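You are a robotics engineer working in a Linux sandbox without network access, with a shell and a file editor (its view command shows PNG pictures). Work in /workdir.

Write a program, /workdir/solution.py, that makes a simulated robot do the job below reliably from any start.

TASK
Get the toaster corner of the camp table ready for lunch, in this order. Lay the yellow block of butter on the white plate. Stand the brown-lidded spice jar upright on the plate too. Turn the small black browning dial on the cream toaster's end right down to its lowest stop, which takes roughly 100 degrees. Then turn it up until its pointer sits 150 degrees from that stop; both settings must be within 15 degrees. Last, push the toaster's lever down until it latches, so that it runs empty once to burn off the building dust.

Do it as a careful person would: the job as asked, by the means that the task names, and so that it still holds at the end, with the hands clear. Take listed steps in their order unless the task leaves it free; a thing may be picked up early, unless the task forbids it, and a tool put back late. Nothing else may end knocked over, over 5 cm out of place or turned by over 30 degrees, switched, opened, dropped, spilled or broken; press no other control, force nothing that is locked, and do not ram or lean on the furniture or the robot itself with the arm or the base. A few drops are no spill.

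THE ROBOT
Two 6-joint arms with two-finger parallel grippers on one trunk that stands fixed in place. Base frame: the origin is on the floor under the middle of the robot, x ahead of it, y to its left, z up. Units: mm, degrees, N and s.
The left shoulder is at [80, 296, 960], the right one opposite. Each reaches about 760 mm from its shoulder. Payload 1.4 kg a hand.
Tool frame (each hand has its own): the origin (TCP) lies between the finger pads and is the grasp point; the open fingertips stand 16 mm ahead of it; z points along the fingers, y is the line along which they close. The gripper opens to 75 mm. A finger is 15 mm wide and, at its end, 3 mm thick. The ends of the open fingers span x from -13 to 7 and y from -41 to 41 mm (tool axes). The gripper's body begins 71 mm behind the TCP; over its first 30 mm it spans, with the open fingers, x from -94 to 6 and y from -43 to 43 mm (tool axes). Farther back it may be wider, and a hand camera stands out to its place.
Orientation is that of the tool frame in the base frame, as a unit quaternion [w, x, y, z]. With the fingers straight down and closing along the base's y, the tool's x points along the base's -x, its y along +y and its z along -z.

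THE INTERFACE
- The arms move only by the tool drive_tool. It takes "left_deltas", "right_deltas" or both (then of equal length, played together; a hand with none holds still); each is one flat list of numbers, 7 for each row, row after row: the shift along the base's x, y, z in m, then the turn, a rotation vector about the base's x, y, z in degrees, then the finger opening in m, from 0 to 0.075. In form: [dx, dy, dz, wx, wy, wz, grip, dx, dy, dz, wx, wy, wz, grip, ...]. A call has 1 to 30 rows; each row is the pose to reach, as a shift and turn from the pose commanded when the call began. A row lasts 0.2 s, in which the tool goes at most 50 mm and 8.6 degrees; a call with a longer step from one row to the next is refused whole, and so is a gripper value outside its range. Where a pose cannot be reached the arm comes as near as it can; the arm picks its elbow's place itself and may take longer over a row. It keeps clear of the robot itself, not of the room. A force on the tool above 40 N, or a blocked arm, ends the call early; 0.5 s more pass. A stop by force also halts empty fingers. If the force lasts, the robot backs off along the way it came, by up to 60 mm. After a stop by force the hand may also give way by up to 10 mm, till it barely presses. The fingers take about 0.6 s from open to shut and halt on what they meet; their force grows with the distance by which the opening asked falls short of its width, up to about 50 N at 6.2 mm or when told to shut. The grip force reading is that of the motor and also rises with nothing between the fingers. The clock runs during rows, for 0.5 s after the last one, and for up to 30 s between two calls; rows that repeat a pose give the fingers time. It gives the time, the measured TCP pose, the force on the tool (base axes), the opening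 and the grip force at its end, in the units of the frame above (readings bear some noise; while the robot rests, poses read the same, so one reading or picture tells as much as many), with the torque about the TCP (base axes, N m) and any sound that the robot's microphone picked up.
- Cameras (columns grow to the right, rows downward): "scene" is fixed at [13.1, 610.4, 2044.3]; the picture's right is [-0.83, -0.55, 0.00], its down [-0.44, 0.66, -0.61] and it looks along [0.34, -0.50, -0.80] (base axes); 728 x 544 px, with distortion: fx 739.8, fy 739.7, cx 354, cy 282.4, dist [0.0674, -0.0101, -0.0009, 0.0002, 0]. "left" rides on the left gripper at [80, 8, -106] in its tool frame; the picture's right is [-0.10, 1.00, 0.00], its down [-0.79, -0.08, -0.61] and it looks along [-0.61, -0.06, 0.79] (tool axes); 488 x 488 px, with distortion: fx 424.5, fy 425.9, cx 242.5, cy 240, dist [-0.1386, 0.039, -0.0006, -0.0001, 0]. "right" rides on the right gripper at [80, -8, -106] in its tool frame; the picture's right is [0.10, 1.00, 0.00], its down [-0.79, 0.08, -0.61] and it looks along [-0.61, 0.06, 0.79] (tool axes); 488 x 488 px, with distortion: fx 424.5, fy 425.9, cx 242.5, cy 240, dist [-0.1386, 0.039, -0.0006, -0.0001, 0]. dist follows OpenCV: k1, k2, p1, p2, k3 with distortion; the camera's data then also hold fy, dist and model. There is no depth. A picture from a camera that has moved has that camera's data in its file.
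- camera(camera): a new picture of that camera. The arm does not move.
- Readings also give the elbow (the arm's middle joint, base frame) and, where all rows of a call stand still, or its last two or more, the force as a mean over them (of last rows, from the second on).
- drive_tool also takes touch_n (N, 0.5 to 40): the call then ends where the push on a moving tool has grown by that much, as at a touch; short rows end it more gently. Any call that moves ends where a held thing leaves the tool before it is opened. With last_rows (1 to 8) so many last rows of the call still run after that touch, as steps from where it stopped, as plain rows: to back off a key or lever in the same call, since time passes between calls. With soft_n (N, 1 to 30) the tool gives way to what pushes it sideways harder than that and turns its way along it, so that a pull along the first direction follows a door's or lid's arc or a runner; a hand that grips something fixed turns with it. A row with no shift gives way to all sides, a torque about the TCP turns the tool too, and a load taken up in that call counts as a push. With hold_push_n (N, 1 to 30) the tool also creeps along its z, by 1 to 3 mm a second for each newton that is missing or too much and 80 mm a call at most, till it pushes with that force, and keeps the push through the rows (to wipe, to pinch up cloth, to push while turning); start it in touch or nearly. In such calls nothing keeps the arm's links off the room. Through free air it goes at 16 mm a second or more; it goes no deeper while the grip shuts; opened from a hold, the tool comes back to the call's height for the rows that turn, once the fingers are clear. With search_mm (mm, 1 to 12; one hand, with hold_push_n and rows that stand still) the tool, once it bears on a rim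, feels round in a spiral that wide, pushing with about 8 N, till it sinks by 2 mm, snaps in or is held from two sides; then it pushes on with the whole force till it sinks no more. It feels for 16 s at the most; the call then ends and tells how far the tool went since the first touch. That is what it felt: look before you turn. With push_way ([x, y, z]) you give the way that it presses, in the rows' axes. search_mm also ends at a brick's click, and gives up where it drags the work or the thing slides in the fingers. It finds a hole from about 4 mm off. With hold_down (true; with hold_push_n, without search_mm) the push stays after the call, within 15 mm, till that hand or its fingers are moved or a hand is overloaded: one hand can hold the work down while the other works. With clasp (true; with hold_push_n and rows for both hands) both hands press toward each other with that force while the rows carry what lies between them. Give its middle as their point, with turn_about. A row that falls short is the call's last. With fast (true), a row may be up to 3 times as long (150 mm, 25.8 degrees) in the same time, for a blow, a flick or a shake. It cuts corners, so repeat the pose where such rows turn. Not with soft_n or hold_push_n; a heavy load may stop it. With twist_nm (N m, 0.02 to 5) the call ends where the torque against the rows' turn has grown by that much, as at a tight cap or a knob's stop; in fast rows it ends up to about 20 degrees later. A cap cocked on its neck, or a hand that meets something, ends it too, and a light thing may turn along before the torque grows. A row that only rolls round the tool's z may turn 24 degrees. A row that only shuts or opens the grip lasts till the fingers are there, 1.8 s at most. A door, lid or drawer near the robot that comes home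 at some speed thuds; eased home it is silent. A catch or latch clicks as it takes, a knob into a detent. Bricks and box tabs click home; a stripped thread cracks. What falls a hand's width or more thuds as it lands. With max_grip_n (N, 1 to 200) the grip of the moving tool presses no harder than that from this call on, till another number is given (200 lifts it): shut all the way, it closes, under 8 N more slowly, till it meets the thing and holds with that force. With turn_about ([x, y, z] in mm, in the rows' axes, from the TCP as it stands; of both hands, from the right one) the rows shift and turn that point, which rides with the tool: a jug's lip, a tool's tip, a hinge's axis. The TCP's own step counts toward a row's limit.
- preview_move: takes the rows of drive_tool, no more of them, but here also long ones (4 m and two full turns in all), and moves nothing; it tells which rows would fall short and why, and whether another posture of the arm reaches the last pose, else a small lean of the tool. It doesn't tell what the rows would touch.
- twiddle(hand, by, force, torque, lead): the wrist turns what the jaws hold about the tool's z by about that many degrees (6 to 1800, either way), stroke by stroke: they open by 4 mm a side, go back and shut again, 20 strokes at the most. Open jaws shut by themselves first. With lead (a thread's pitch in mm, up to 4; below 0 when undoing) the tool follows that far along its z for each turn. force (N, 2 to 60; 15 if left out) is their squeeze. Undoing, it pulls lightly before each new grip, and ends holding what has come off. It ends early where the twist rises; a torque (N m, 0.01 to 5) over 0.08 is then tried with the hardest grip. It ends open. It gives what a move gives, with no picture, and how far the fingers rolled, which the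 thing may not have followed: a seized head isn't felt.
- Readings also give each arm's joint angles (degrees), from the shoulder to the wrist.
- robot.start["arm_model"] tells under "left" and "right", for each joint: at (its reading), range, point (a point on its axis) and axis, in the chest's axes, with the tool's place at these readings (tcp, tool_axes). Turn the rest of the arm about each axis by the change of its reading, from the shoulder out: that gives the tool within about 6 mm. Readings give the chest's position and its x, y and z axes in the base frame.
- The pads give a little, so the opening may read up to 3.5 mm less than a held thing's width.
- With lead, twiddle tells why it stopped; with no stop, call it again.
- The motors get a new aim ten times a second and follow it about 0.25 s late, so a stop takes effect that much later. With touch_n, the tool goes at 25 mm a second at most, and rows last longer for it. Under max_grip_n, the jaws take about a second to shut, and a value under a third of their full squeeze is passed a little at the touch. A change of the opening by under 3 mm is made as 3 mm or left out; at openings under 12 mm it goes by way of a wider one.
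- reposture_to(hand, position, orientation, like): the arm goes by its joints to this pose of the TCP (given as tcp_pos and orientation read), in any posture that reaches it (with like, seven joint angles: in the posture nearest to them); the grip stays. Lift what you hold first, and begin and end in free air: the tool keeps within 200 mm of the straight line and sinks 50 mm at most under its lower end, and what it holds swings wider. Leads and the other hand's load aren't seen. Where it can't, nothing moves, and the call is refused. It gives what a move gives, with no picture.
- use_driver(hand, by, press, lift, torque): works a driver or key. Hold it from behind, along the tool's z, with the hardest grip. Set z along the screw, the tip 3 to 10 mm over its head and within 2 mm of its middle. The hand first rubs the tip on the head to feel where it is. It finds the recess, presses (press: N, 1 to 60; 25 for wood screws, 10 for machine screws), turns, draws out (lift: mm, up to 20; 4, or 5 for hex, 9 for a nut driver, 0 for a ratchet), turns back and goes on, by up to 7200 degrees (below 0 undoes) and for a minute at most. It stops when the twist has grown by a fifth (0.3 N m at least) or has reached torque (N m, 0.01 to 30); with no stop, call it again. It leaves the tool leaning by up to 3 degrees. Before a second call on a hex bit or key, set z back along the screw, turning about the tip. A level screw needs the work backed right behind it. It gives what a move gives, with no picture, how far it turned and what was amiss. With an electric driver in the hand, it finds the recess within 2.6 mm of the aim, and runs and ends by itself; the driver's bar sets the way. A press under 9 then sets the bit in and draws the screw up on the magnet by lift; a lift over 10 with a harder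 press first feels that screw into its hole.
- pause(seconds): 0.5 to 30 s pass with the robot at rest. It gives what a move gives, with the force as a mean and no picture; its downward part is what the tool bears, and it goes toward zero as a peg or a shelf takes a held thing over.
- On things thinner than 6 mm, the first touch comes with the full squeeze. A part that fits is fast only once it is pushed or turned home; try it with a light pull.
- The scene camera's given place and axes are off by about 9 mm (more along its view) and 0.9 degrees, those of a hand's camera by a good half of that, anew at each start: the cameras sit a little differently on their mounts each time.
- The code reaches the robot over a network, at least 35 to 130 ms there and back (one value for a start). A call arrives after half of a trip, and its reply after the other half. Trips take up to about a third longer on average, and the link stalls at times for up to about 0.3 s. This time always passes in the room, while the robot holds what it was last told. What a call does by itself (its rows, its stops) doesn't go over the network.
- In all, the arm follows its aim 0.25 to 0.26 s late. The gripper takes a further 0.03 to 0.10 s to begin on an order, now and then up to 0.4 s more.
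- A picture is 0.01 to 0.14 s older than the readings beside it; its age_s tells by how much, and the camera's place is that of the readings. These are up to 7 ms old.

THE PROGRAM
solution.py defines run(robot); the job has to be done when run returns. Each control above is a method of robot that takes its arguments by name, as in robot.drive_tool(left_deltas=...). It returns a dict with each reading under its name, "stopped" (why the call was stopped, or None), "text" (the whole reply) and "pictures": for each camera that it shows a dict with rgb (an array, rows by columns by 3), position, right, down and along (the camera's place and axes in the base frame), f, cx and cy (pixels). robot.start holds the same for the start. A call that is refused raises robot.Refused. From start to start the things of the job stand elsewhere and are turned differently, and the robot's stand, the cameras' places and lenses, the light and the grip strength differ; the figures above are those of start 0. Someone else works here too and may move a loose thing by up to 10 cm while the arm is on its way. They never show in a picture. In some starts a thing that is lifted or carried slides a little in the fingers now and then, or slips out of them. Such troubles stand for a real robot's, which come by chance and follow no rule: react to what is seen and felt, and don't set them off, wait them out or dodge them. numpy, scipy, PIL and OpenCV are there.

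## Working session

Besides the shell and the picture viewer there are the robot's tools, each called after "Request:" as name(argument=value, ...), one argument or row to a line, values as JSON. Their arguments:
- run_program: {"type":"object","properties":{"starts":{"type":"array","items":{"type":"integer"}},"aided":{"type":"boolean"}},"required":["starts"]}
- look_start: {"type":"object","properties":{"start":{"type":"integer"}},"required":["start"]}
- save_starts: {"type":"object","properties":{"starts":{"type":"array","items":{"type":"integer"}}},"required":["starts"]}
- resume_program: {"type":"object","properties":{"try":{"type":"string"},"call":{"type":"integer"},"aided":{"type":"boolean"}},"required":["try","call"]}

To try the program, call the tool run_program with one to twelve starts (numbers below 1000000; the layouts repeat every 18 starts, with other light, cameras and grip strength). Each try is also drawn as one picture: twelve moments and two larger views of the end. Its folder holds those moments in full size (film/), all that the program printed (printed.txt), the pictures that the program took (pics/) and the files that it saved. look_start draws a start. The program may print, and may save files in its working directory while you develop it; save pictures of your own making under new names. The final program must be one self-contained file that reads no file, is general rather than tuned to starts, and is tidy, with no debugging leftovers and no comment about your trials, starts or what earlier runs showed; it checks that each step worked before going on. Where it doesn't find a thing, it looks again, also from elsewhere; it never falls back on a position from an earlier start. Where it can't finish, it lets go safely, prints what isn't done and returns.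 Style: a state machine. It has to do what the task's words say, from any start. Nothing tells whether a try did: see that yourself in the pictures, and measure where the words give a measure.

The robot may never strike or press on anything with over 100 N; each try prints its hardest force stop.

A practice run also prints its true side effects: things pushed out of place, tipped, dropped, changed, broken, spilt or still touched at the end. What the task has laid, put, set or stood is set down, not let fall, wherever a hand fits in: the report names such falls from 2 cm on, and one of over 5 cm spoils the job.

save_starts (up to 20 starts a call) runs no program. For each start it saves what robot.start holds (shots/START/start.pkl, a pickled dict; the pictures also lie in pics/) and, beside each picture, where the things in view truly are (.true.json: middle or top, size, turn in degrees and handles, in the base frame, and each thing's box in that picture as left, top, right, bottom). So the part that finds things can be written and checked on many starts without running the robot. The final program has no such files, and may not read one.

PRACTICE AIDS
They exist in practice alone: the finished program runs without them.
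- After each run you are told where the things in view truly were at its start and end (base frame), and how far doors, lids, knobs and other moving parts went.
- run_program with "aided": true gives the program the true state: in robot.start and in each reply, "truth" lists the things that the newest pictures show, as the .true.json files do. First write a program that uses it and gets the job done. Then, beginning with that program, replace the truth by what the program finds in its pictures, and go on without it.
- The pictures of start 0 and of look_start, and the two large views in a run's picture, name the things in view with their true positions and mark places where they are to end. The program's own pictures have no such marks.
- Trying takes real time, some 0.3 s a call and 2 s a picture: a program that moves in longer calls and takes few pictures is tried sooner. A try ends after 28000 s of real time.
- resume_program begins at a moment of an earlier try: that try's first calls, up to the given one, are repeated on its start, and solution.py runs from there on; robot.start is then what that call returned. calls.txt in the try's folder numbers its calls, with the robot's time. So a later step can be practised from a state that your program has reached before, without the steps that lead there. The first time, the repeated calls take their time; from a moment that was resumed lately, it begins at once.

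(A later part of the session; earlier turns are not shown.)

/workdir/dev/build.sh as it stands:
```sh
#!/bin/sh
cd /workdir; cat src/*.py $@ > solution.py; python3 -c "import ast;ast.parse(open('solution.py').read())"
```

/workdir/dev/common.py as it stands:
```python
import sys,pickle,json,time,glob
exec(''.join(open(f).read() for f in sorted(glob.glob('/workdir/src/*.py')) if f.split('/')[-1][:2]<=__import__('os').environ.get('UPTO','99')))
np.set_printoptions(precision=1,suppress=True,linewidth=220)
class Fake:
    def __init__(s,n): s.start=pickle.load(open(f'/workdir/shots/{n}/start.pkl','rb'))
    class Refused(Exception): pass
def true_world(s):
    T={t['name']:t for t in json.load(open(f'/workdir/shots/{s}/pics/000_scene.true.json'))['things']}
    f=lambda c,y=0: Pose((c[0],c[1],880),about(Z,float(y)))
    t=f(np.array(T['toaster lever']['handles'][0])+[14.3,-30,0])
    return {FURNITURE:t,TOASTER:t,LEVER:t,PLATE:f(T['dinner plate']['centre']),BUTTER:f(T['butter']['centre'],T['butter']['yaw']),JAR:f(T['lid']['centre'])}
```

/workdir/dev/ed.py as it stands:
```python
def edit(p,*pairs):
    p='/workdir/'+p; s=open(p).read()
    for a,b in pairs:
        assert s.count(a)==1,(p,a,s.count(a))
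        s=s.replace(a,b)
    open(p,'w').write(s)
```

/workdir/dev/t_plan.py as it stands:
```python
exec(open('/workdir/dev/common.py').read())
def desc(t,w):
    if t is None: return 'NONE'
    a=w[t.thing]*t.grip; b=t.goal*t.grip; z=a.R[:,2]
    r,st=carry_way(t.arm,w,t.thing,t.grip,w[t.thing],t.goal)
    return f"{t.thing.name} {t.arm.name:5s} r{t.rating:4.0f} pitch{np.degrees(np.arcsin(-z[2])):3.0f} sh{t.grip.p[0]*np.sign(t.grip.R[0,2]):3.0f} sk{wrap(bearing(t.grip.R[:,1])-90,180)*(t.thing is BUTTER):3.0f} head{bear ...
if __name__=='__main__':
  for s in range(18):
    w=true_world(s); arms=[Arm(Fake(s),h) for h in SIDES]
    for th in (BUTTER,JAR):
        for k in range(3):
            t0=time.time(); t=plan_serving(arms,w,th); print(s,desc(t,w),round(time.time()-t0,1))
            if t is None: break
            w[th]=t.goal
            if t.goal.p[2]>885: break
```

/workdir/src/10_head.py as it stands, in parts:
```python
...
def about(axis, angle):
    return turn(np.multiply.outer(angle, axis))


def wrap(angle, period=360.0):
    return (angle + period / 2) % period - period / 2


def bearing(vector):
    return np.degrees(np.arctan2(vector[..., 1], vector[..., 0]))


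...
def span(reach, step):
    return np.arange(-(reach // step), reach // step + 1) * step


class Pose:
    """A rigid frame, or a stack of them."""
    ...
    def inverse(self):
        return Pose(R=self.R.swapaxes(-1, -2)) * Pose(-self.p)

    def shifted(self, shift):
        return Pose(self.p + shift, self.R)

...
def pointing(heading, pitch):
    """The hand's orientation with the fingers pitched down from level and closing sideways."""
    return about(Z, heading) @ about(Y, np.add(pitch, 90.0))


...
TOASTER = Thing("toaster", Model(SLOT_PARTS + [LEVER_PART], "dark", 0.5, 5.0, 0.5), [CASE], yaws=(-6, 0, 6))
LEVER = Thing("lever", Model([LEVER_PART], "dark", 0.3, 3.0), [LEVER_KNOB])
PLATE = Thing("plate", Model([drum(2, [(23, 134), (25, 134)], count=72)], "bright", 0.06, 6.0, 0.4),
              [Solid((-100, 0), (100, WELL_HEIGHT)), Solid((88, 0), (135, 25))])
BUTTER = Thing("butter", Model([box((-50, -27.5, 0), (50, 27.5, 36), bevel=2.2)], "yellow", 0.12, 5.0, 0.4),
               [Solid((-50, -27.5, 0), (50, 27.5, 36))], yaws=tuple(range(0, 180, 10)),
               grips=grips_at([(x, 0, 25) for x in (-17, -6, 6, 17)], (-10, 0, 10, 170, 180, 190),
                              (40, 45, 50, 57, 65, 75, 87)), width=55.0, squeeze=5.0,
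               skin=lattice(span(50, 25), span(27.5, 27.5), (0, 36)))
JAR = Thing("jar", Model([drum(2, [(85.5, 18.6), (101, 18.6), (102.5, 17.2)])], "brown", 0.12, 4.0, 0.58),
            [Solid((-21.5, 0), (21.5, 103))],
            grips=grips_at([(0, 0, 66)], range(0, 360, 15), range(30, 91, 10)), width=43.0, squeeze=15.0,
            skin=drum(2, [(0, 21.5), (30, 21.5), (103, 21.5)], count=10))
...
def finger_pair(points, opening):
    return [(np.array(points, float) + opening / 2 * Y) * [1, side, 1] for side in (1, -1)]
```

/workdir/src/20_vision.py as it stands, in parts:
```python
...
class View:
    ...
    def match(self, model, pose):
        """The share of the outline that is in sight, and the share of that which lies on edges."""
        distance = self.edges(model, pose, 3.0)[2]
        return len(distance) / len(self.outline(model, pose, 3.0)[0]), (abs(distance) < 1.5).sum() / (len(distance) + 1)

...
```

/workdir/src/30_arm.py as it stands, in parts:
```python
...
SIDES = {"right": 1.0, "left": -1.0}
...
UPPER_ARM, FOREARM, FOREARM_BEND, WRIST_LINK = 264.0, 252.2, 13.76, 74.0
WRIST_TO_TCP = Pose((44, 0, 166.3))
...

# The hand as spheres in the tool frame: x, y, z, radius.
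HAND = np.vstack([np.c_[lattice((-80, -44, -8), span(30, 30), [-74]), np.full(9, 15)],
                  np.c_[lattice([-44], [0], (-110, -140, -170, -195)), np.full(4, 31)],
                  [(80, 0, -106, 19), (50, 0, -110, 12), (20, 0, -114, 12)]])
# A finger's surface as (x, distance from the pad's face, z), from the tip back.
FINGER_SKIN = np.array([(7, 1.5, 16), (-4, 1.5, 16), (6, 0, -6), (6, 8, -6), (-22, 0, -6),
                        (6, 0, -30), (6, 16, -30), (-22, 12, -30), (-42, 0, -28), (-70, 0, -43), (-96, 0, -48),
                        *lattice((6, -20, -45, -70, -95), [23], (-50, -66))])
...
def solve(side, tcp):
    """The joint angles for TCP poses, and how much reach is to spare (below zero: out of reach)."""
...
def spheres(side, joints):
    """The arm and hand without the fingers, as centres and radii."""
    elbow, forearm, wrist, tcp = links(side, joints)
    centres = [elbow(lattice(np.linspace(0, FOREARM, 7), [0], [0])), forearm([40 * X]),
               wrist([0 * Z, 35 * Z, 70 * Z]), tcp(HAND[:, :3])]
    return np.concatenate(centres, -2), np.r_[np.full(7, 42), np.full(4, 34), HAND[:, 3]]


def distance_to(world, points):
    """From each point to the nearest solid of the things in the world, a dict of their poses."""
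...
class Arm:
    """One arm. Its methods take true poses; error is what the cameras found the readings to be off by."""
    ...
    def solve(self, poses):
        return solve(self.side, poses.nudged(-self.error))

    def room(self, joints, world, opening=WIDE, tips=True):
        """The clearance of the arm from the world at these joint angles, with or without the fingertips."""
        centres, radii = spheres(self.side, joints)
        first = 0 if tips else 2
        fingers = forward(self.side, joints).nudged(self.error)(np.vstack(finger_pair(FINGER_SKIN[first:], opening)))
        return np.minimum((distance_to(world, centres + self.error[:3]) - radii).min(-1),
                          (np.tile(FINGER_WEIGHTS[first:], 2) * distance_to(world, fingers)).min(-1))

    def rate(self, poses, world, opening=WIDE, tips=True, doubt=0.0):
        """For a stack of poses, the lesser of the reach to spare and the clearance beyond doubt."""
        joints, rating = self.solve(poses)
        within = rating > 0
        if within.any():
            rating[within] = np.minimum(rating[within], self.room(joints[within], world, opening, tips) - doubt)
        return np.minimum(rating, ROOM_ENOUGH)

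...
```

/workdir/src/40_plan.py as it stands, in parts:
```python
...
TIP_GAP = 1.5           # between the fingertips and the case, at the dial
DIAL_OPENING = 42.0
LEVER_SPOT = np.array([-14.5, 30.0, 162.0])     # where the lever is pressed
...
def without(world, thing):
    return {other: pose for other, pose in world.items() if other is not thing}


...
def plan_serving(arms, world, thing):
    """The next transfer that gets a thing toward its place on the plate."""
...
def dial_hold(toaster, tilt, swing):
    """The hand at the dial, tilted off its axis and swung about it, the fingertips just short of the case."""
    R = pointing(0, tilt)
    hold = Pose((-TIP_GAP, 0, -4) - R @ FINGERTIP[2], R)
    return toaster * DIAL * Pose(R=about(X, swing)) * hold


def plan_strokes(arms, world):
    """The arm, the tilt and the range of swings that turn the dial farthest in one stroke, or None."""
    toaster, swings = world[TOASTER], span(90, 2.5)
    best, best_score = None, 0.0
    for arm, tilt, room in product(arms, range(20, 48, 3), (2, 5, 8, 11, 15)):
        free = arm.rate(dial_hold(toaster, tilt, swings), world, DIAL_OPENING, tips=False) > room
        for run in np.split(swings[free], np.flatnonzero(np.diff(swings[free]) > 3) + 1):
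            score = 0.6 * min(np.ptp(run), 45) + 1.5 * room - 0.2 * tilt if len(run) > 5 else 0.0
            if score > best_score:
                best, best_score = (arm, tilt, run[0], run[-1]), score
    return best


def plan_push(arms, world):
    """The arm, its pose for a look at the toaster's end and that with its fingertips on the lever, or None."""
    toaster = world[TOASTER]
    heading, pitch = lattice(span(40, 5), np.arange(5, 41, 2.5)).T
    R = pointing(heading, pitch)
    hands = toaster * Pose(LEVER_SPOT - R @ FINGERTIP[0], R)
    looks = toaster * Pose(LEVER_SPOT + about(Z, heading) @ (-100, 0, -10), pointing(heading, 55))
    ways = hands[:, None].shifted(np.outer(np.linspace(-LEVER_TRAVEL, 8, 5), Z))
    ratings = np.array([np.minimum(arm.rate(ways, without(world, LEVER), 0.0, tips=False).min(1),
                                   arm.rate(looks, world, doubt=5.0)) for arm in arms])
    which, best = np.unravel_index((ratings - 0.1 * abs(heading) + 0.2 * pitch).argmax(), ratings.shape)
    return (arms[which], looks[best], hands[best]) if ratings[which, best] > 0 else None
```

```bash
cd /workdir; cat > dev/t_all.py <<'EOF'
exec(open('/workdir/dev/t_plan.py').read().split("if __name__")[0])
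for s in map(int,sys.argv[1:]):
    w=true_world(s); arms=[Arm(Fake(s),h) for h in SIDES]
    for th in (BUTTER,JAR):
        for k in range(4):
            t0=time.time(); t=plan_serving(arms,w,th); print(s,desc(t,w),round(time.time()-t0,1),flush=True)
            if t is None: break
            w[t.thing]=t.goal
            if t.goal.p[2]>885: break
    p=plan_strokes(arms,w); a,tilt,lo,hi=p; H=dial_hold(w[TOASTER],tilt,np.array([lo,hi]))
    u=plan_push(arms,w)
    print(s,'    dial',w[TOASTER].p[:2],a.name,tilt,lo,hi,'spare',a.solve(H)[1],'room',a.room(a.solve(H)[0],w,42,False),'|',u and (u[0].name,round(bearing(u[2].R[:,2])),round(np.degrees(np.arcsin(-u[2].R[2,2]))),float(u[0].solve(u[2])[1].round()),float(u[0].solve(u[1])[1].round())),flush=True)
EOF
export OMP_NUM_THREADS=1; (python3 dev/t_all.py 0 1 2 3 4 5 6 7 8 > /tmp/a.txt &  python3 dev/t_all.py 9 10 11 12 13 14 15 16 17 > /tmp/b.txt; wait); cat /tmp/a.txt /tmp/b.txt | sed 's/  */ /g'
```

```text
0 butter left r 19 pitch 57 sh -6 sk-10 head 1-> 0 sp 25, 177 at[-4.9 27.6] way 25 h43 as0 1.5
0 jar right r 24 pitch 30 sh 0 sk 0 head 30-> 75 sp 127, 71 at[ 8. -36.] way 25 h43 as0 0.5
0 dial [616.3 -30. ] right 32 20.0 65.0 spare [104.9 131. ] room [8.9 9.1] | ('right', 30, 33, 29.0, 22.0)
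1 butter right r 17 pitch 57 sh 6 sk-10 head 41-> 50 sp 54, 33 at('TABLE', array([ 576.3, -120. ])) way 16 h43 as0 7.8
1 butter right r 13 pitch 45 sh-17 sk-10 head 50-> 70 sp 91, 27 at[-27.6 4.9] way 9 h43 as45 0.4
1 jar left r 19 pitch 40 sh 0 sk -0 head -30-> -30 sp 93, 146 at[36. -8.] way 23 h43 as45 0.3
1 dial [666.3 -30. ] right 32 20.0 65.0 spare [ 62.2 111. ] room [8.9 9.1] | None
2 butter right r 19 pitch 57 sh 6 sk 0 head 54-> 20 sp 99, 48 at('TABLE', array([486.3, 30. ])) way 25 h43 as0 6.5
2 butter left r 19 pitch 57 sh -6 sk 10 head 30-> 30 sp 39, 129 at[-9.6 26.3] way 25 h43 as0 1.1
2 jar left r 19 pitch 40 sh 0 sk -0 head -30-> -30 sp 51, 154 at[ 20. -32.] way 24 h43 as0 0.3
2 dial [666.3 20. ] right 32 20.0 65.0 spare [38.8 93.2] room [8.9 9.1] | ('left', -20, 33, 9.0, 3.0)
3 butter left r 11 pitch 50 sh 6 sk 10 head -68-> -20 sp 18, 98 at[14. 24.2] way 22 h43 as45 5.5
3 jar left r 24 pitch 30 sh 0 sk -0 head -15-> 30 sp 50, 132 at[-20. -32.] way 25 h43 as0 0.3
3 dial [716.3 20. ] right 32 27.5 70.0 spare [ 6.9 49.9] room [9.2 5.2] | None
4 butter left r 19 pitch 57 sh -6 sk-10 head -23-> -20 sp 87, 127 at[ 4.9 27.6] way 25 h43 as0 1.1
4 jar right r 24 pitch 30 sh 0 sk 0 head 60-> 60 sp 123, 60 at[ -8. -36.] way 24 h43 as0 0.4
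4 dial [666.3 20. ] right 32 17.5 72.5 spare [35.1 97.4] room [4.8 2.3] | ('left', -20, 33, 9.0, 3.0)
5 butter left r 19 pitch 57 sh 6 sk 10 head -46-> -30 sp 35, 128 at[18. 21.4] way 25 h43 as0 1.4
5 jar right r 24 pitch 30 sh 0 sk 0 head 30-> 30 sp 90, 136 at[-24. -28.] way 25 h43 as0 0.5
5 dial [616.3 -80. ] right 32 20.0 65.0 spare [126.1 128. ] room [8.9 9.1] | ('right', 5, 33, 37.0, 26.0)
6 butter right r 19 pitch 75 sh -6 sk 0 head 67-> 60 sp 41, 91 at('TABLE', array([ 441.3, -120. ])) way 25 h43 as0 5.3
6 butter right r 19 pitch 50 sh-17 sk 0 head 60-> 20 sp 181, 30 at[-9.6 26.3] way 16 h43 as0 0.7
6 jar right r 24 pitch 30 sh 0 sk 0 head 30-> 90 sp 164, 49 at[ 20. -32.] way 25 h43 as0 0.4
6 dial [666.3 -30. ] right 41 52.5 67.5 spare [79.6 94.4] room [11.3 11.4] | None
7 butter left r 13 pitch 45 sh-17 sk-10 head -22-> -20 sp 17, 123 at[ 4.9 27.6] way 20 h43 as90 0.6
7 jar right r 24 pitch 30 sh 0 sk 0 head 30-> 60 sp 137, 57 at[ -8. -36.] way 25 h43 as0 0.1
7 dial [716.3 -80. ] right 32 20.0 65.0 spare [36.1 75.3] room [8.9 9.1] | None
8 butter left r 19 pitch 57 sh 6 sk-10 head 17-> 10 sp 44, 135 at[-9.6 26.3] way 25 h43 as0 1.1
8 jar left r 19 pitch 40 sh 0 sk 0 head 0-> 0 sp 21, 158 at[ 20. -32.] way 19 h43 as0 0.3
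8 dial [666.3 20. ] right 32 20.0 65.0 spare [38.8 93.2] room [8.9 9.1] | ('left', -20, 33, 9.0, 3.0)
9 butter right r 19 pitch 50 sh-17 sk 0 head 36-> 30 sp 112, 40 at[-14. 24.2] way 25 h43 as0 0.4
9 jar right r 24 pitch 30 sh 0 sk 0 head 45-> -270 sp 152, 54 at[ 20. -32.] way 25 h43 as0 0.5
9 dial [616.3 -80. ] right 32 20.0 65.0 spare [126.1 128. ] room [8.9 9.1] | ('right', 5, 33, 37.0, 26.0)
10 butter left r 19 pitch 57 sh -6 sk-10 head -24-> -20 sp 69, 154 at[ 4.9 27.6] way 25 h43 as0 1.6
10 jar right r 24 pitch 30 sh 0 sk 0 head 30-> 60 sp 182, 113 at[ -8. -36.] way 25 h43 as0 0.1
10 dial [666.3 -30. ] right 32 20.0 65.0 spare [ 62.2 111. ] room [8.9 9.1] | None
11 butter right r 17 pitch 57 sh 17 sk 0 head -29-> -20 sp 43, 68 at('TABLE', array([441.3, -20. ])) way 14 h70 as0 5.0
11 butter left r 19 pitch 57 sh 6 sk 10 head -10-> -10 sp 78, 124 at[ 9.6 26.3] way 25 h43 as0 1.4
11 jar right r 24 pitch 30 sh 0 sk 0 head 30-> 30 sp 119, 90 at[-20. -32.] way 24 h43 as0 0.4
11 dial [666.3 20. ] right 44 55.0 67.5 spare [59. 72.8] room [11.4 12.2] | ('left', -20, 33, 9.0, 3.0)
12 butter left r 19 pitch 57 sh -6 sk 10 head -68-> -20 sp 88, 79 at[14. 24.2] way 25 h43 as0 0.8
12 jar left r 24 pitch 30 sh 0 sk -0 head -15-> 30 sp 50, 132 at[-20. -32.] way 25 h43 as0 0.3
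12 dial [716.3 20. ] right 32 27.5 70.0 spare [ 6.9 49.9] room [9.2 5.2] | None
13 butter left r 19 pitch 57 sh 6 sk-10 head -68-> -20 sp 81, 109 at[ 4.9 27.6] way 25 h43 as0 1.1
13 jar right r 23 pitch 30 sh 0 sk 0 head 75-> 45 sp 39, 33 at[ -8. -36.] way 20 h43 as0 0.6
13 dial [716.3 20. ] right 32 27.5 70.0 spare [ 6.9 49.9] room [9.2 5.2] | None
14 butter left r 17 pitch 50 sh-17 sk-10 head -23-> -10 sp 137, 130 at[ 0. 28.] way 25 h43 as0 1.4
14 jar right r 24 pitch 30 sh 0 sk 0 head 60-> 60 sp 160, 84 at[-12. -36.] way 24 h43 as0 0.5
14 dial [616.3 20. ] right 32 20.0 65.0 spare [ 79.5 127.1] room [8.9 9.1] | ('left', -10, 35, 31.0, 32.0)
15 butter left r 19 pitch 57 sh -6 sk 10 head -71-> -10 sp 71, 113 at[ 9.6 26.3] way 25 h43 as0 1.0
15 jar right r 24 pitch 30 sh 0 sk 0 head 45-> 45 sp 165, 108 at[-20. -32.] way 24 h43 as0 0.4
15 dial [666.3 -80. ] right 32 20.0 65.0 spare [ 81.6 124.1] room [8.9 9.1] | ('right', 20, 33, 9.0, 3.0)
16 butter left r 13 pitch 57 sh-17 sk 10 head -75-> -10 sp 13, 129 at[ 9.6 26.3] way 19 h43 as140 1.3
16 jar right r 24 pitch 30 sh 0 sk 0 head 45-> 45 sp 153, 119 at[-20. -32.] way 24 h43 as0 0.4
16 dial [666.3 -80. ] right 32 20.0 65.0 spare [ 81.6 124.1] room [8.9 9.1] | ('right', 20, 33, 9.0, 3.0)
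17 butter right r 12 pitch 57 sh 6 sk-10 head 31-> 10 sp 20, 42 at('TABLE', array([486.3, 30. ])) way 19 h43 as45 8.6
17 butter left r 19 pitch 57 sh -6 sk-10 head 10-> 0 sp 67, 144 at[-4.9 27.6] way 25 h43 as0 1.0
17 jar left r 19 pitch 40 sh 0 sk -0 head -30-> -30 sp 91, 164 at[ 8. -36.] way 24 h43 as0 0.4
17 dial [666.3 20. ] right 32 20.0 65.0 spare [38.8 93.2] room [8.9 9.1] | ('left', -20, 33, 9.0, 3.0)
```

```bash
cd /workdir; python3 - <<'EOF'
exec(open('dev/ed.py').read())
edit('src/40_plan.py',
 ('''    looks = toaster * Pose(LEVER_SPOT + about(Z, heading) @ (-100, 0, -10), pointing(heading, 55))
''','''    forearm = WRIST_TO_TCP.shifted(WRIST_LINK * Z)
    looks = hands.shifted(8 * Z) * forearm.inverse() * Pose(R=about(Y, 20.0)) * forearm
'''))
EOF
cat > dev/t_push.py <<'EOF'
exec(open('/workdir/dev/common.py').read())
for s in range(18):
    w=true_world(s); arms=[Arm(Fake(s),h) for h in SIDES]
    w[BUTTER]=w[PLATE].shifted((0,28,6)); w[JAR]=w[PLATE].shifted((20,-32,6))
    u=plan_push(arms,w)
    if u is None: print(s,None); continue
    a,look,hand=u; T=w[TOASTER]; c=(look*a.given_mount).inverse()(T([(0,0,26),(0,60,32),(-27,30,162)]))
    way=hand[None].shifted(np.outer(np.linspace(-76,8,5),Z)); q,sp=a.solve(way)
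    print(s,T.p[:2],a.name,round(bearing(hand.R[:,2])),round(np.degrees(np.arcsin(-hand.R[2,2]))),'spare',sp[[0,-1]],'room',a.room(q,without(w,LEVER),0,False)[[0,2,4]],'look',(look.p-T.p).round(),a.rate(look[None],w),np.degrees(np.arctan(c[:,:2]/c[:,2:])).round().ravel())
EOF
python3 dev/t_push.py
```

```text
0 [616.3 -30. ] right 0 25 spare [69.4 31.8] room [45.6 55.5 89. ] look [-86.  30. 124.] [25.] [ -7. -21.   7. -19.  -2.  13.]
1 [666.3 -30. ] right 5 18 spare [65.6 33.8] room [34.1 65.8 87.6] look [-79.  24. 115.] [25.] [ -8. -24.   8. -21.  -2.  13.]
2 [666.3  20. ] left -5 25 spare [64.3 27.7] room [37.8 55.4 86.4] look [-86.  36. 124.] [25.] [ -7. -20.   8. -21.   2.  13.]
3 [716.3  20. ] left 0 12 spare [57.1 29.6] room [22.1 54.6 90.8] look [-75.  30. 109.] [25.] [ -9. -24.   8. -24.   2.  14.]
4 [666.3  20. ] left -5 25 spare [64.3 27.7] room [27.4 51.8 65.5] look [-86.  36. 124.] [25.] [ -7. -20.   8. -21.   2.  13.]
5 [616.3 -80. ] right 0 30 spare [77.9 36.7] room [43.2 47.8 87.8] look [-90.  30. 130.] [25.] [ -7. -20.   7. -17.  -2.  13.]
6 [666.3 -30. ] right 20 22 spare [62.4 27.9] room [34.1 58.  76.1] look [-80.   6. 120.] [25.] [ -8. -24.   6. -19.  -0.  13.]
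7 [716.3 -80. ] right 10 15 spare [60.8 31.5] room [28.1 60.9 84.6] look [-76.  19. 112.] [25.] [ -8. -25.   8. -21.  -1.  14.]
8 [666.3  20. ] left -5 25 spare [64.3 27.7] room [37.8 55.4 86.4] look [-86.  36. 124.] [25.] [ -7. -20.   8. -20.   2.  14.]
9 [616.3 -80. ] right 0 30 spare [77.9 36.7] room [43.2 47.8 87.8] look [-90.  30. 130.] [25.] [ -7. -20.   7. -17.  -2.  13.]
10 [666.3 -30. ] right 10 20 spare [63.6 30.4] room [31.7 62.7 84.1] look [-81.  18. 117.] [25.] [ -8. -24.   7. -20.  -2.  13.]
11 [666.3  20. ] left -5 25 spare [64.3 27.7] room [27.3 27.5 46.5] look [-86.  36. 124.] [25.] [ -7. -20.   7. -20.   1.  13.]
12 [716.3  20. ] left 0 12 spare [57.1 29.6] room [22.1 54.6 90.8] look [-75.  30. 109.] [25.] [ -9. -23.   8. -23.   2.  14.]
13 [716.3  20. ] left 0 12 spare [57.1 29.6] room [22.1 52.3 89.3] look [-75.  30. 109.] [25.] [ -9. -24.   8. -24.   2.  14.]
14 [616.3  20. ] left -10 35 spare [68.8 26.1] room [31.6 39.8 81.3] look [-92.  44. 137.] [25.] [ -5. -16.   8. -17.   2.  13.]
15 [666.3 -80. ] right 0 22 spare [67.  31.6] room [41.4 59.4 89.5] look [-84.  30. 120.] [25.] [ -8. -22.   7. -20.  -2.  13.]
16 [666.3 -80. ] right 0 22 spare [67.  31.6] room [36.6 59.4 89.5] look [-84.  30. 120.] [25.] [ -7. -22.   8. -20.  -2.  13.]
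17 [666.3  20. ] left -5 25 spare [64.3 27.7] room [37.8 55.4 86.4] look [-86.  36. 124.] [25.] [ -7. -20.   8. -21.   2.  13.]
```

```bash
cd /workdir; cat > dev/t_dial2.py <<'EOF'
exec(open('/workdir/dev/common.py').read())
np.set_printoptions(precision=0)
for s,jar in ((6,(20,-32)),(11,(-20,-32)),(4,(-8,-36))):
    w=true_world(s); arms=[Arm(Fake(s),h) for h in SIDES]
    w[BUTTER]=w[PLATE].shifted((0,28,6)); w[JAR]=w[PLATE].shifted((*jar,6)); print(s,'plate',w[PLATE].p-w[TOASTER].p)
    sw=span(90,10); print('     ',sw.astype(int))
    for a in arms:
        for tilt in range(20,48,6):
            print(a.name[0],tilt,np.maximum(a.rate(dial_hold(w[TOASTER],tilt,sw),w,42,False),-9).astype(int))
    a=arms[0]; H=dial_hold(w[TOASTER],32,np.array([20.,35,50,65])); q=a.solve(H)[0]; c,r=spheres(a.side,q)
    for th in w:
        d=distance_to({th:w[th]},c)-r; f=distance_to({th:w[th]},H(np.vstack(finger_pair(FINGER_SKIN[2:],42))))
        print('  ',th.name,d.min(1),d.argmin(1),f.min(1),f.argmin(1))
EOF
python3 dev/t_dial2.py
```

```text
6 plate [-193.  145.    0.]
      [-90 -80 -70 -60 -50 -40 -30 -20 -10   0  10  20  30  40  50  60  70  80  90]
r 20 [-9 -9 -9 -9 -9 -9 -9 -9 -9 -9 -9 -9 -9 -9 -9 -9 -9 -9 -7]
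r 26 [-9 -9 -9 -9 -9 -4 -3 -5 -6 -7 -6 -9 -9 -9 -9 -9 -9 -9 -7]
r 32 [-7 -7 -9 -9 -9 -5 -3 -3 -1 -2 -4 -5 -7 -7 -8 -8 -7 -6 -7]
r 38 [-9 -9 -9 -9 -9 -9 -9 -9  0 -9 -9 -5 -3 -1  6  6  6  0 -7]
r 44 [-9 -9 -9 -9 -9 -9 -9 -9 -9 -9 -9 -9 -9 -9  2 12 10  0 -7]
l 20 [-9 -9 -9 -9 -9 -9 -9 -9 -9 -9 -9 -9 -9 -9  0 -3 -5 -7 -8]
l 26 [-9 -9 -9 -9 -9 -7 -3 -5 -6 -7 -6 -1 -9 -9 -9 -9 -9 -9 -9]
l 32 [-9 -9 -9 -9 -9 -3 -3 -3 -1 -2 -9 -9 -9 -9 -9 -9 -9 -9 -9]
l 38 [-9 -9 -9 -9 -5 -5 -9 -9 -1 -9 -9 -9 -9 -9 -9 -9 -9 -9 -9]
l 44 [-9 -9 -9 -9 -9 -9 -9 -3 -9 -9 -9 -9 -9 -9 -9 -9 -9 -9 -9]
   furniture [ 9. 10. 12. 14.] [24 24 24 24] [27. 21. 15.  8.] [20 20 20 28]
   toaster [23. 23. 32. 45.] [13 13 13 13] [ 7.  9. 11. 11.] [ 8 17  2  2]
   lever [10. 38. 59. 79.] [13 13 16 19] [ 9. 33. 53. 69.] [17 15 13 11]
   plate [-6. -8. -8. -8.] [24 24 24 24] [61. 71. 78. 82.] [9 4 3 3]
   butter [123. 120. 118. 117.] [24 24 24 24] [139. 151. 163. 174.] [10 10  9  9]
   jar [71. 69. 67. 66.] [24 24 24 24] [106. 114. 124. 135.] [10 10 10 10]
11 plate [-171.  142.    0.]
      [-90 -80 -70 -60 -50 -40 -30 -20 -10   0  10  20  30  40  50  60  70  80  90]
r 20 [-2  0 -9 -9 -9 -9 -9 -9 -9 -9 -9 -9 -9 -9 -9 -9 -9 -9 -7]
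r 26 [-9 -9 -9 -9 -9 -9 -4 -5 -6 -9 -9 -9 -9 -9 -9 -9 -9 -9 -7]
r 32 [-9 -9 -9 -9 -9 -9 -9 -9 -5 -9 -9 -9 -9 -9 -9 -9 -9 -7 -7]
r 38 [-9 -9 -9 -9 -9 -9 -9 -9 -9 -9 -9 -5 -3 -1  1  1  0  0 -7]
r 44 [-9 -9 -9 -9 -9 -9 -9 -9 -9 -9 -9 -9 -9 -9  2 12 10  0 -7]
l 20 [-9 -9 -9 -9 -9 -9 -9 -9 -9 -9 -9 -9 -9 -9 -9 -9 -9 -9 -7]
l 26 [-9 -9 -9 -9 -9 -6 -3 -5 -6 -9 -9 -9 -9 -9 -9 -9 -9 -9 -7]
l 32 [-9 -9 -9 -9 -9 -3 -4 -6 -8 -9 -9 -9 -4 -9 -9 -9 -9 -9 -9]
l 38 [-9 -9 -9 -9 -5 -5 -9 -9 -9 -9 -5 -9 -9 -9 -9 -9 -9 -9 -9]
l 44 [-9 -9 -9 -9 -9 -9 -9 -9 -9 -9 -9 -9 -9 -9 -9 -9 -9 -9 -9]
   furniture [ 9. 10. 12. 14.] [24 24 24 24] [27. 21. 15.  8.] [20 20 20 28]
   toaster [23. 23. 32. 45.] [13 13 13 13] [ 7.  9. 11. 11.] [ 8 17  2  2]
   lever [10. 38. 59. 79.] [13 13 16 19] [ 9. 33. 53. 69.] [17 15 13 11]
   plate [-13. -14. -13. -11.] [24 24 24 24] [49. 58. 63. 67.] [4 4 3 3]
   butter [120. 117. 115. 114.] [24 24 24 24] [127. 139. 150. 161.] [10  9  9  4]
   jar [74. 71. 70. 68.] [24 24 24 24] [118. 125. 134. 144.] [10 10 10 10]
4 plate [-154.  164.    0.]
      [-90 -80 -70 -60 -50 -40 -30 -20 -10   0  10  20  30  40  50  60  70  80  90]
r 20 [-2  0 -9 -9 -7 -9 -9 -9 -9 -9 -9 -9 -9 -9 -9 -9 -9 -9 -7]
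r 26 [-9 -9 -9 -9 -9 -9 -4 -5 -6 -7 -6 -5 -3 -6 -9 -9 -9 -9 -7]
r 32 [-9 -9 -9 -9 -9 -9 -9 -9 -5 -2 -3  6  5  3  2  2  2 -1 -7]
r 38 [-9 -9 -9 -9 -9 -9 -9 -9 -9 -9 -9 -5 -3 -1 11 17  7  0 -7]
r 44 [-9 -9 -9 -9 -9 -9 -9 -9 -9 -9 -9 -9 -9 -9  2 12 10  0 -7]
l 20 [-9 -9 -9 -9 -7 -9 -9 -9 -9 -9 -9 -9 -9 -9 -9 -9 -9 -9 -7]
l 26 [-9 -9 -9 -9 -9  0 -3 -5 -6 -7 -6 -5 -3 -6 -9 -9 -9 -9 -7]
l 32 [-9 -9 -9 -9 -9 -3 -3 -3 -1 -2 -3  6 -4 -9 -9 -9 -9 -9 -9]
l 38 [-9 -9 -9 -9 -5 -5 -9 -9 -9 -9 -5 -9 -9 -9 -9 -9 -9 -9 -9]
l 44 [-9 -9 -9 -9 -9 -9 -9 -9 -9 -9 -9 -9 -9 -9 -9 -9 -9 -9 -9]
   furniture [ 9. 10. 12. 14.] [24 24 24 24] [27. 21. 15.  8.] [20 20 20 28]
   toaster [23. 23. 32. 45.] [13 13 13 13] [ 7.  9. 11. 11.] [ 8 17  2  2]
   lever [10. 38. 59. 79.] [13 13 16 19] [ 9. 33. 53. 69.] [17 15 13 11]
   plate [7. 4. 3. 2.] [24 24 24 24] [52. 61. 68. 73.] [4 4 1 0]
   butter [142. 139. 137. 136.] [24 24 24 24] [141. 153. 164. 172.] [9 9 4 1]
   jar [85. 82. 80. 79.] [24 24 24 24] [108. 118. 129. 141.] [10 10 10 10]
```

```bash
cd /workdir; python3 - <<'EOF'
exec(open('dev/ed.py').read())
edit('src/30_arm.py',
 ('''# The hand as spheres in the tool frame: x, y, z, radius.''','''# The right hand with its camera as spheres in the tool frame: x, y, z, radius. The left one is its mirror image.'''),
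 ('[(80, 0, -106, 19), (50, 0, -110, 12), (20, 0, -114, 12)]','[(85, -8, -115, 16), (55, -6, -117, 9), (25, -4, -117, 9)]'),
 ('tcp(HAND[:, :3])]','tcp(HAND[:, :3] * [1, side, 1])]'))
edit('src/40_plan.py',
 ('score = 0.6 * min(np.ptp(run), 45) + 1.5 * room - 0.2 * tilt if len(run) > 5 else 0.0','score = 5 * min(np.ptp(run), 45) ** 0.5 + 1.5 * room - 0.2 * tilt if len(run) > 5 else 0.0'))
EOF
python3 dev/t_dial2.py | grep -v "^l "; grep -E "pointer|== DIAL" runs/014_start2/notes.txt | awk '{printf "%s ", $2=="==" ? $3 : int($3)}'
```

```text
6 plate [-193.  145.    0.]
      [-90 -80 -70 -60 -50 -40 -30 -20 -10   0  10  20  30  40  50  60  70  80  90]
r 20 [-9 -9 -9 -9 -9 -5 -9 -9 -9 -9 -9 -9 -9 -9 -9 -9 -9 -9 -9]
r 26 [-9 -9 -9 -9 -9 -4  0  0 -2 -4 -5 -5 -8 -9 -9 -9 -9 -9 -9]
r 32 [-7 -7 -9 -9 -9 -5 -3 -3 -1 -2 -3  1  0 -2 -4 -6 -8 -9 -9]
r 38 [-9 -9 -9 -9 -9 -9 -9 -9  0 -9 -9 -5 -3 -1 10  9  7  0 -7]
r 44 [-9 -9 -9 -9 -9 -9 -9 -9 -9 -9 -9 -9 -9 -9  2 12 10  0 -7]
   furniture [10.  9.  9. 10.] [24 24 24 24] [27. 21. 15.  8.] [20 20 20 28]
   toaster [23. 23. 32. 45.] [13 13 13 13] [ 7.  9. 11. 11.] [ 8 17  2  2]
   lever [10. 38. 59. 79.] [13 13 16 19] [ 9. 33. 53. 69.] [17 15 13 11]
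   plate [ 2. -1. -5. -8.] [24 24 24 24] [61. 71. 78. 82.] [9 4 3 3]
   butter [134. 130. 127. 124.] [24 24 24 24] [139. 151. 163. 174.] [10 10  9  9]
   jar [80. 77. 74. 71.] [24 24 24 24] [106. 114. 124. 135.] [10 10 10 10]
11 plate [-171.  142.    0.]
      [-90 -80 -70 -60 -50 -40 -30 -20 -10   0  10  20  30  40  50  60  70  80  90]
r 20 [-2  0 -9 -9 -9 -7 -9 -9 -9 -9 -9 -9 -9 -9 -9 -9 -9 -9 -9]
r 26 [-9 -9 -9 -9 -9 -9 -4  0 -2 -4 -5 -9 -9 -9 -9 -9 -9 -9 -9]
r 32 [-9 -9 -9 -9 -9 -9 -9 -9 -5 -2 -3 -4 -6 -8 -9 -9 -9 -9 -9]
r 38 [-9 -9 -9 -9 -9 -9 -9 -9 -9 -9 -9 -5 -3 -1  4  3  1  0 -7]
r 44 [-9 -9 -9 -9 -9 -9 -9 -9 -9 -9 -9 -9 -9 -9  2 12 10  0 -7]
   furniture [10.  9.  9. 10.] [24 24 24 24] [27. 21. 15.  8.] [20 20 20 28]
   toaster [23. 23. 32. 45.] [13 13 13 13] [ 7.  9. 11. 11.] [ 8 17  2  2]
   lever [10. 38. 59. 79.] [13 13 16 19] [ 9. 33. 53. 69.] [17 15 13 11]
   plate [ -4.  -8. -11. -14.] [24 24 24 24] [49. 58. 63. 67.] [4 4 3 3]
   butter [131. 127. 124. 121.] [24 24 24 24] [127. 139. 150. 161.] [10  9  9  4]
   jar [81. 78. 74. 71.] [24 24 24 24] [118. 125. 134. 144.] [10 10 10 10]
4 plate [-154.  164.    0.]
      [-90 -80 -70 -60 -50 -40 -30 -20 -10   0  10  20  30  40  50  60  70  80  90]
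r 20 [-2  0 -9 -9 -4 -5 -9 -9 -9 -9 -9 -9 -9 -9 -9 -9 -9 -9 -9]
r 26 [-9 -9 -9 -9 -9 -9 -4  0 -2 -4 -5 -5 -5 -3 -2 -6 -9 -9 -9]
r 32 [-9 -9 -9 -9 -9 -9 -9 -9 -5 -2 -3  8  9  9  9  8  5 -1 -7]
r 38 [-9 -9 -9 -9 -9 -9 -9 -9 -9 -9 -9 -5 -3 -1 11 17  7  0 -7]
r 44 [-9 -9 -9 -9 -9 -9 -9 -9 -9 -9 -9 -9 -9 -9  2 12 10  0 -7]
   furniture [10.  9.  9. 10.] [24 24 24 24] [27. 21. 15.  8.] [20 20 20 28]
   toaster [23. 23. 32. 45.] [13 13 13 13] [ 7.  9. 11. 11.] [ 8 17  2  2]
   lever [10. 38. 59. 79.] [13 13 16 19] [ 9. 33. 53. 69.] [17 15 13 11]
   plate [17. 14. 10.  7.] [24 24 24 24] [52. 61. 68. 73.] [4 4 1 0]
   butter [148. 149. 146. 143.] [19 24 24 24] [141. 153. 164. 172.] [9 9 4 1]
   jar [95. 91. 88. 85.] [24 24 24 24] [108. 118. 129. 141.] [10 10 10 10]
DIAL_DOWN 100 99 68 68 37 36 0 0 0 DIAL_UP 0 0 30 30 49 49 76 76 99 101 131 132 150 
```

```bash
cd /workdir; cat > dev/t_strokes.py <<'EOF'
exec(open('/workdir/dev/common.py').read())
import re
for run in sys.argv[1:]:
    L=pickle.load(open(f'/workdir/runs/{run}/log.pkl','rb')); P={}
    for l in open(f'/workdir/runs/{run}/notes.txt'):
        m=re.match(r'\[(\d+)\]\s+pointer (\S+)',l)
        if m and m.group(2)!='None': P[int(m.group(1))]=float(m.group(2))
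    ks=sorted(P); out=[]
    for a,b in zip(ks,ks[1:]):
        sw=[]
        for e in L[a:b]:
            if 'aim' in e:
                h=e['arm']; R=e['reply']; w,x,y,z=R[h+'_orientation']; M=Rotation.from_quat([x,y,z,w]).as_matrix()
                if R[h+'_opening']<30: sw.append((bearing(M[1:,1]),R[h+'_finger_force'],R[h+'_opening'],np.degrees(np.arcsin(-M[0,0]))))
        if sw: out.append(f"{P[a]:.0f}>{P[b]:.0f} ({wrap(P[b]-P[a]):.0f} of {sw[-1][0]-sw[0][0]:.0f}; {sw[0][1]:.0f}N {sw[0][2]:.0f})")
    print(run,'tilt',round(sw[0][3]) if sw else '',' '.join(out))
EOF
python3 dev/t_strokes.py 013_start4 014_start0 014_start2 014_start7
```

```text
013_start4 tilt 38 99>69 (-30 of -32; 12N 24) 69>40 (-29 of -30; 12N 24) 40>10 (-30 of -30; 12N 24) 11>-1 (-11 of -14; 12N 23) -0>0 (0 of -12; 12N 24) -1>29 (29 of 30; 13N 24) 28>49 (21 of 30; 12N 23) 49>78 (30 of 31; 12N 24) 79>98 (19 of 30; 12N 24) 100>126 (26 of 30; 11N 23) 128>148 (20 of 26; 12N 23)
014_start0 tilt 34 99>70 (-29 of -30; 11N 23) 69>50 (-19 of -29; 10N 24) 50>24 (-25 of -28; 10N 24) 25>-1 (-26 of -27; 10N 24) -1>-1 (-0 of -13; 7N 24) -1>27 (28 of 30; 13N 23) 27>48 (21 of 30; 14N 23) 49>75 (26 of 30; 10N 24) 76>100 (24 of 30; 9N 23) 100>130 (30 of 30; 14N 24) 131>151 (21 of 21; 10N 24)
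014_start2 tilt 34 99>68 (-31 of -32; 12N 23) 68>37 (-31 of -31; 12N 24) 37>-1 (-38 of -32; 11N 23) -0>0 (0 of -13; 11N 23) -1>30 (31 of 32; 11N 24) 30>50 (19 of 33; 9N 23) 50>76 (26 of 33; 11N 24) 76>99 (23 of 32; 9N 23) 101>131 (30 of 33; 13N 23) 132>150 (18 of 20; 10N 24)
014_start7 tilt 34 99>49 (-50 of -46; 10N 23) 50>0 (-50 of -45; 11N 24) 1>1 (0 of -14; 10N 23) 1>51 (51 of 45; 11N 23) 50>100 (49 of 45; 12N 24) 99>149 (50 of 46; 13N 23)
```

```bash
cd /workdir; cat > dev/t_dial3.py <<'EOF'
exec(open('/workdir/dev/common.py').read())
for s in (0,3,4,6,11,14):
  for d in (0,(7,-7,0),(-7,7,0)):
    w=true_world(s); arms=[Arm(Fake(s),h) for h in SIDES]; w[PLATE]=w[PLATE].shifted(d)
    w[BUTTER]=w[PLATE].shifted((0,28,6)); w[JAR]=w[PLATE].shifted((20,-32,6))
    o=[]
    for DIAL_OPENING in (42,36):
        a,tilt,lo,hi=plan_strokes(arms,w); H=dial_hold(w[TOASTER],tilt,np.linspace(lo,hi,9)); o+=[a.name,tilt,float(lo),float(hi),round(a.rate(H,w,DIAL_OPENING,False).min(),1),'|']
    print(s,d,*o)
EOF
python3 dev/t_dial3.py
```

```text
0 0 right 32 20.0 65.0 8.9 | right 32 20.0 70.0 8.6 |
0 (7, -7, 0) right 32 20.0 65.0 8.9 | right 32 20.0 70.0 8.6 |
0 (-7, 7, 0) right 32 20.0 65.0 8.9 | right 32 20.0 70.0 8.6 |
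3 0 right 32 30.0 65.0 9.1 | right 32 30.0 70.0 8.6 |
3 (7, -7, 0) right 32 30.0 65.0 9.1 | right 32 30.0 70.0 8.6 |
3 (-7, 7, 0) right 32 30.0 65.0 9.1 | right 32 30.0 70.0 8.6 |
4 0 right 32 20.0 60.0 8.3 | right 32 20.0 60.0 8.3 |
4 (7, -7, 0) right 35 30.0 75.0 2.5 | right 38 52.5 65.0 15.6 |
4 (-7, 7, 0) right 32 20.0 65.0 8.9 | right 32 20.0 70.0 8.6 |
6 0 right 41 52.5 67.5 11.3 | right 41 52.5 70.0 12.4 |
6 (7, -7, 0) right 44 55.0 67.5 11.4 | right 44 55.0 72.5 11.2 |
6 (-7, 7, 0) right 35 30.0 75.0 2.5 | right 38 52.5 65.0 15.6 |
11 0 right 44 55.0 67.5 11.4 | right 44 55.0 72.5 11.2 |
11 (7, -7, 0) right 44 55.0 67.5 11.4 | right 44 55.0 72.5 11.2 |
11 (-7, 7, 0) right 41 52.5 67.5 11.3 | right 38 47.5 72.5 8.8 |
14 0 right 32 20.0 65.0 8.9 | left 29 22.5 67.5 8.0 |
14 (7, -7, 0) right 32 20.0 65.0 8.9 | left 29 22.5 67.5 8.0 |
14 (-7, 7, 0) right 32 20.0 65.0 8.9 | left 29 22.5 67.5 8.0 |
```

```bash
cd /workdir; python3 - <<'EOF'
exec(open('dev/ed.py').read())
edit('src/40_plan.py',
 ('DIAL_OPENING = 42.0','DIAL_OPENING = 38.0'),
 ('range(20, 48, 3), (2, 5, 8, 11, 15)','range(20, 48, 2), (2, 4, 6, 8, 11)'),
 ('score = 5 * min(np.ptp(run), 45) ** 0.5 + 1.5 * room - 0.2 * tilt if len(run) > 5 else 0.0','score = np.interp(np.ptp(run), (12, 24, 45), (0, 20, 27)) + room - 0.1 * tilt if len(run) > 5 else 0.0'))
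EOF
sed -i 's/in (42,36)/in (38,)/' dev/t_dial3.py; python3 dev/t_dial3.py; dev/build.sh dev/rec.py
```

```text
0 0 right 32 20.0 67.5 8.9 |
0 (7, -7, 0) right 32 20.0 67.5 8.9 |
0 (-7, 7, 0) right 32 20.0 67.5 8.9 |
3 0 right 32 30.0 67.5 9.1 |
3 (7, -7, 0) right 32 30.0 67.5 9.1 |
3 (-7, 7, 0) right 32 30.0 67.5 9.1 |
4 0 right 32 20.0 60.0 8.3 |
4 (7, -7, 0) right 34 25.0 75.0 4.0 |
4 (-7, 7, 0) right 32 20.0 67.5 8.9 |
6 0 right 38 47.5 72.5 7.4 |
6 (7, -7, 0) right 42 50.0 75.0 6.7 |
6 (-7, 7, 0) right 34 25.0 75.0 4.0 |
11 0 right 40 50.0 75.0 6.4 |
11 (7, -7, 0) right 42 50.0 77.5 4.9 |
11 (-7, 7, 0) right 36 37.5 77.5 2.4 |
14 0 left 30 25.0 62.5 11.2 |
14 (7, -7, 0) left 30 25.0 62.5 11.2 |
14 (-7, 7, 0) left 30 25.0 62.5 11.2 |
```

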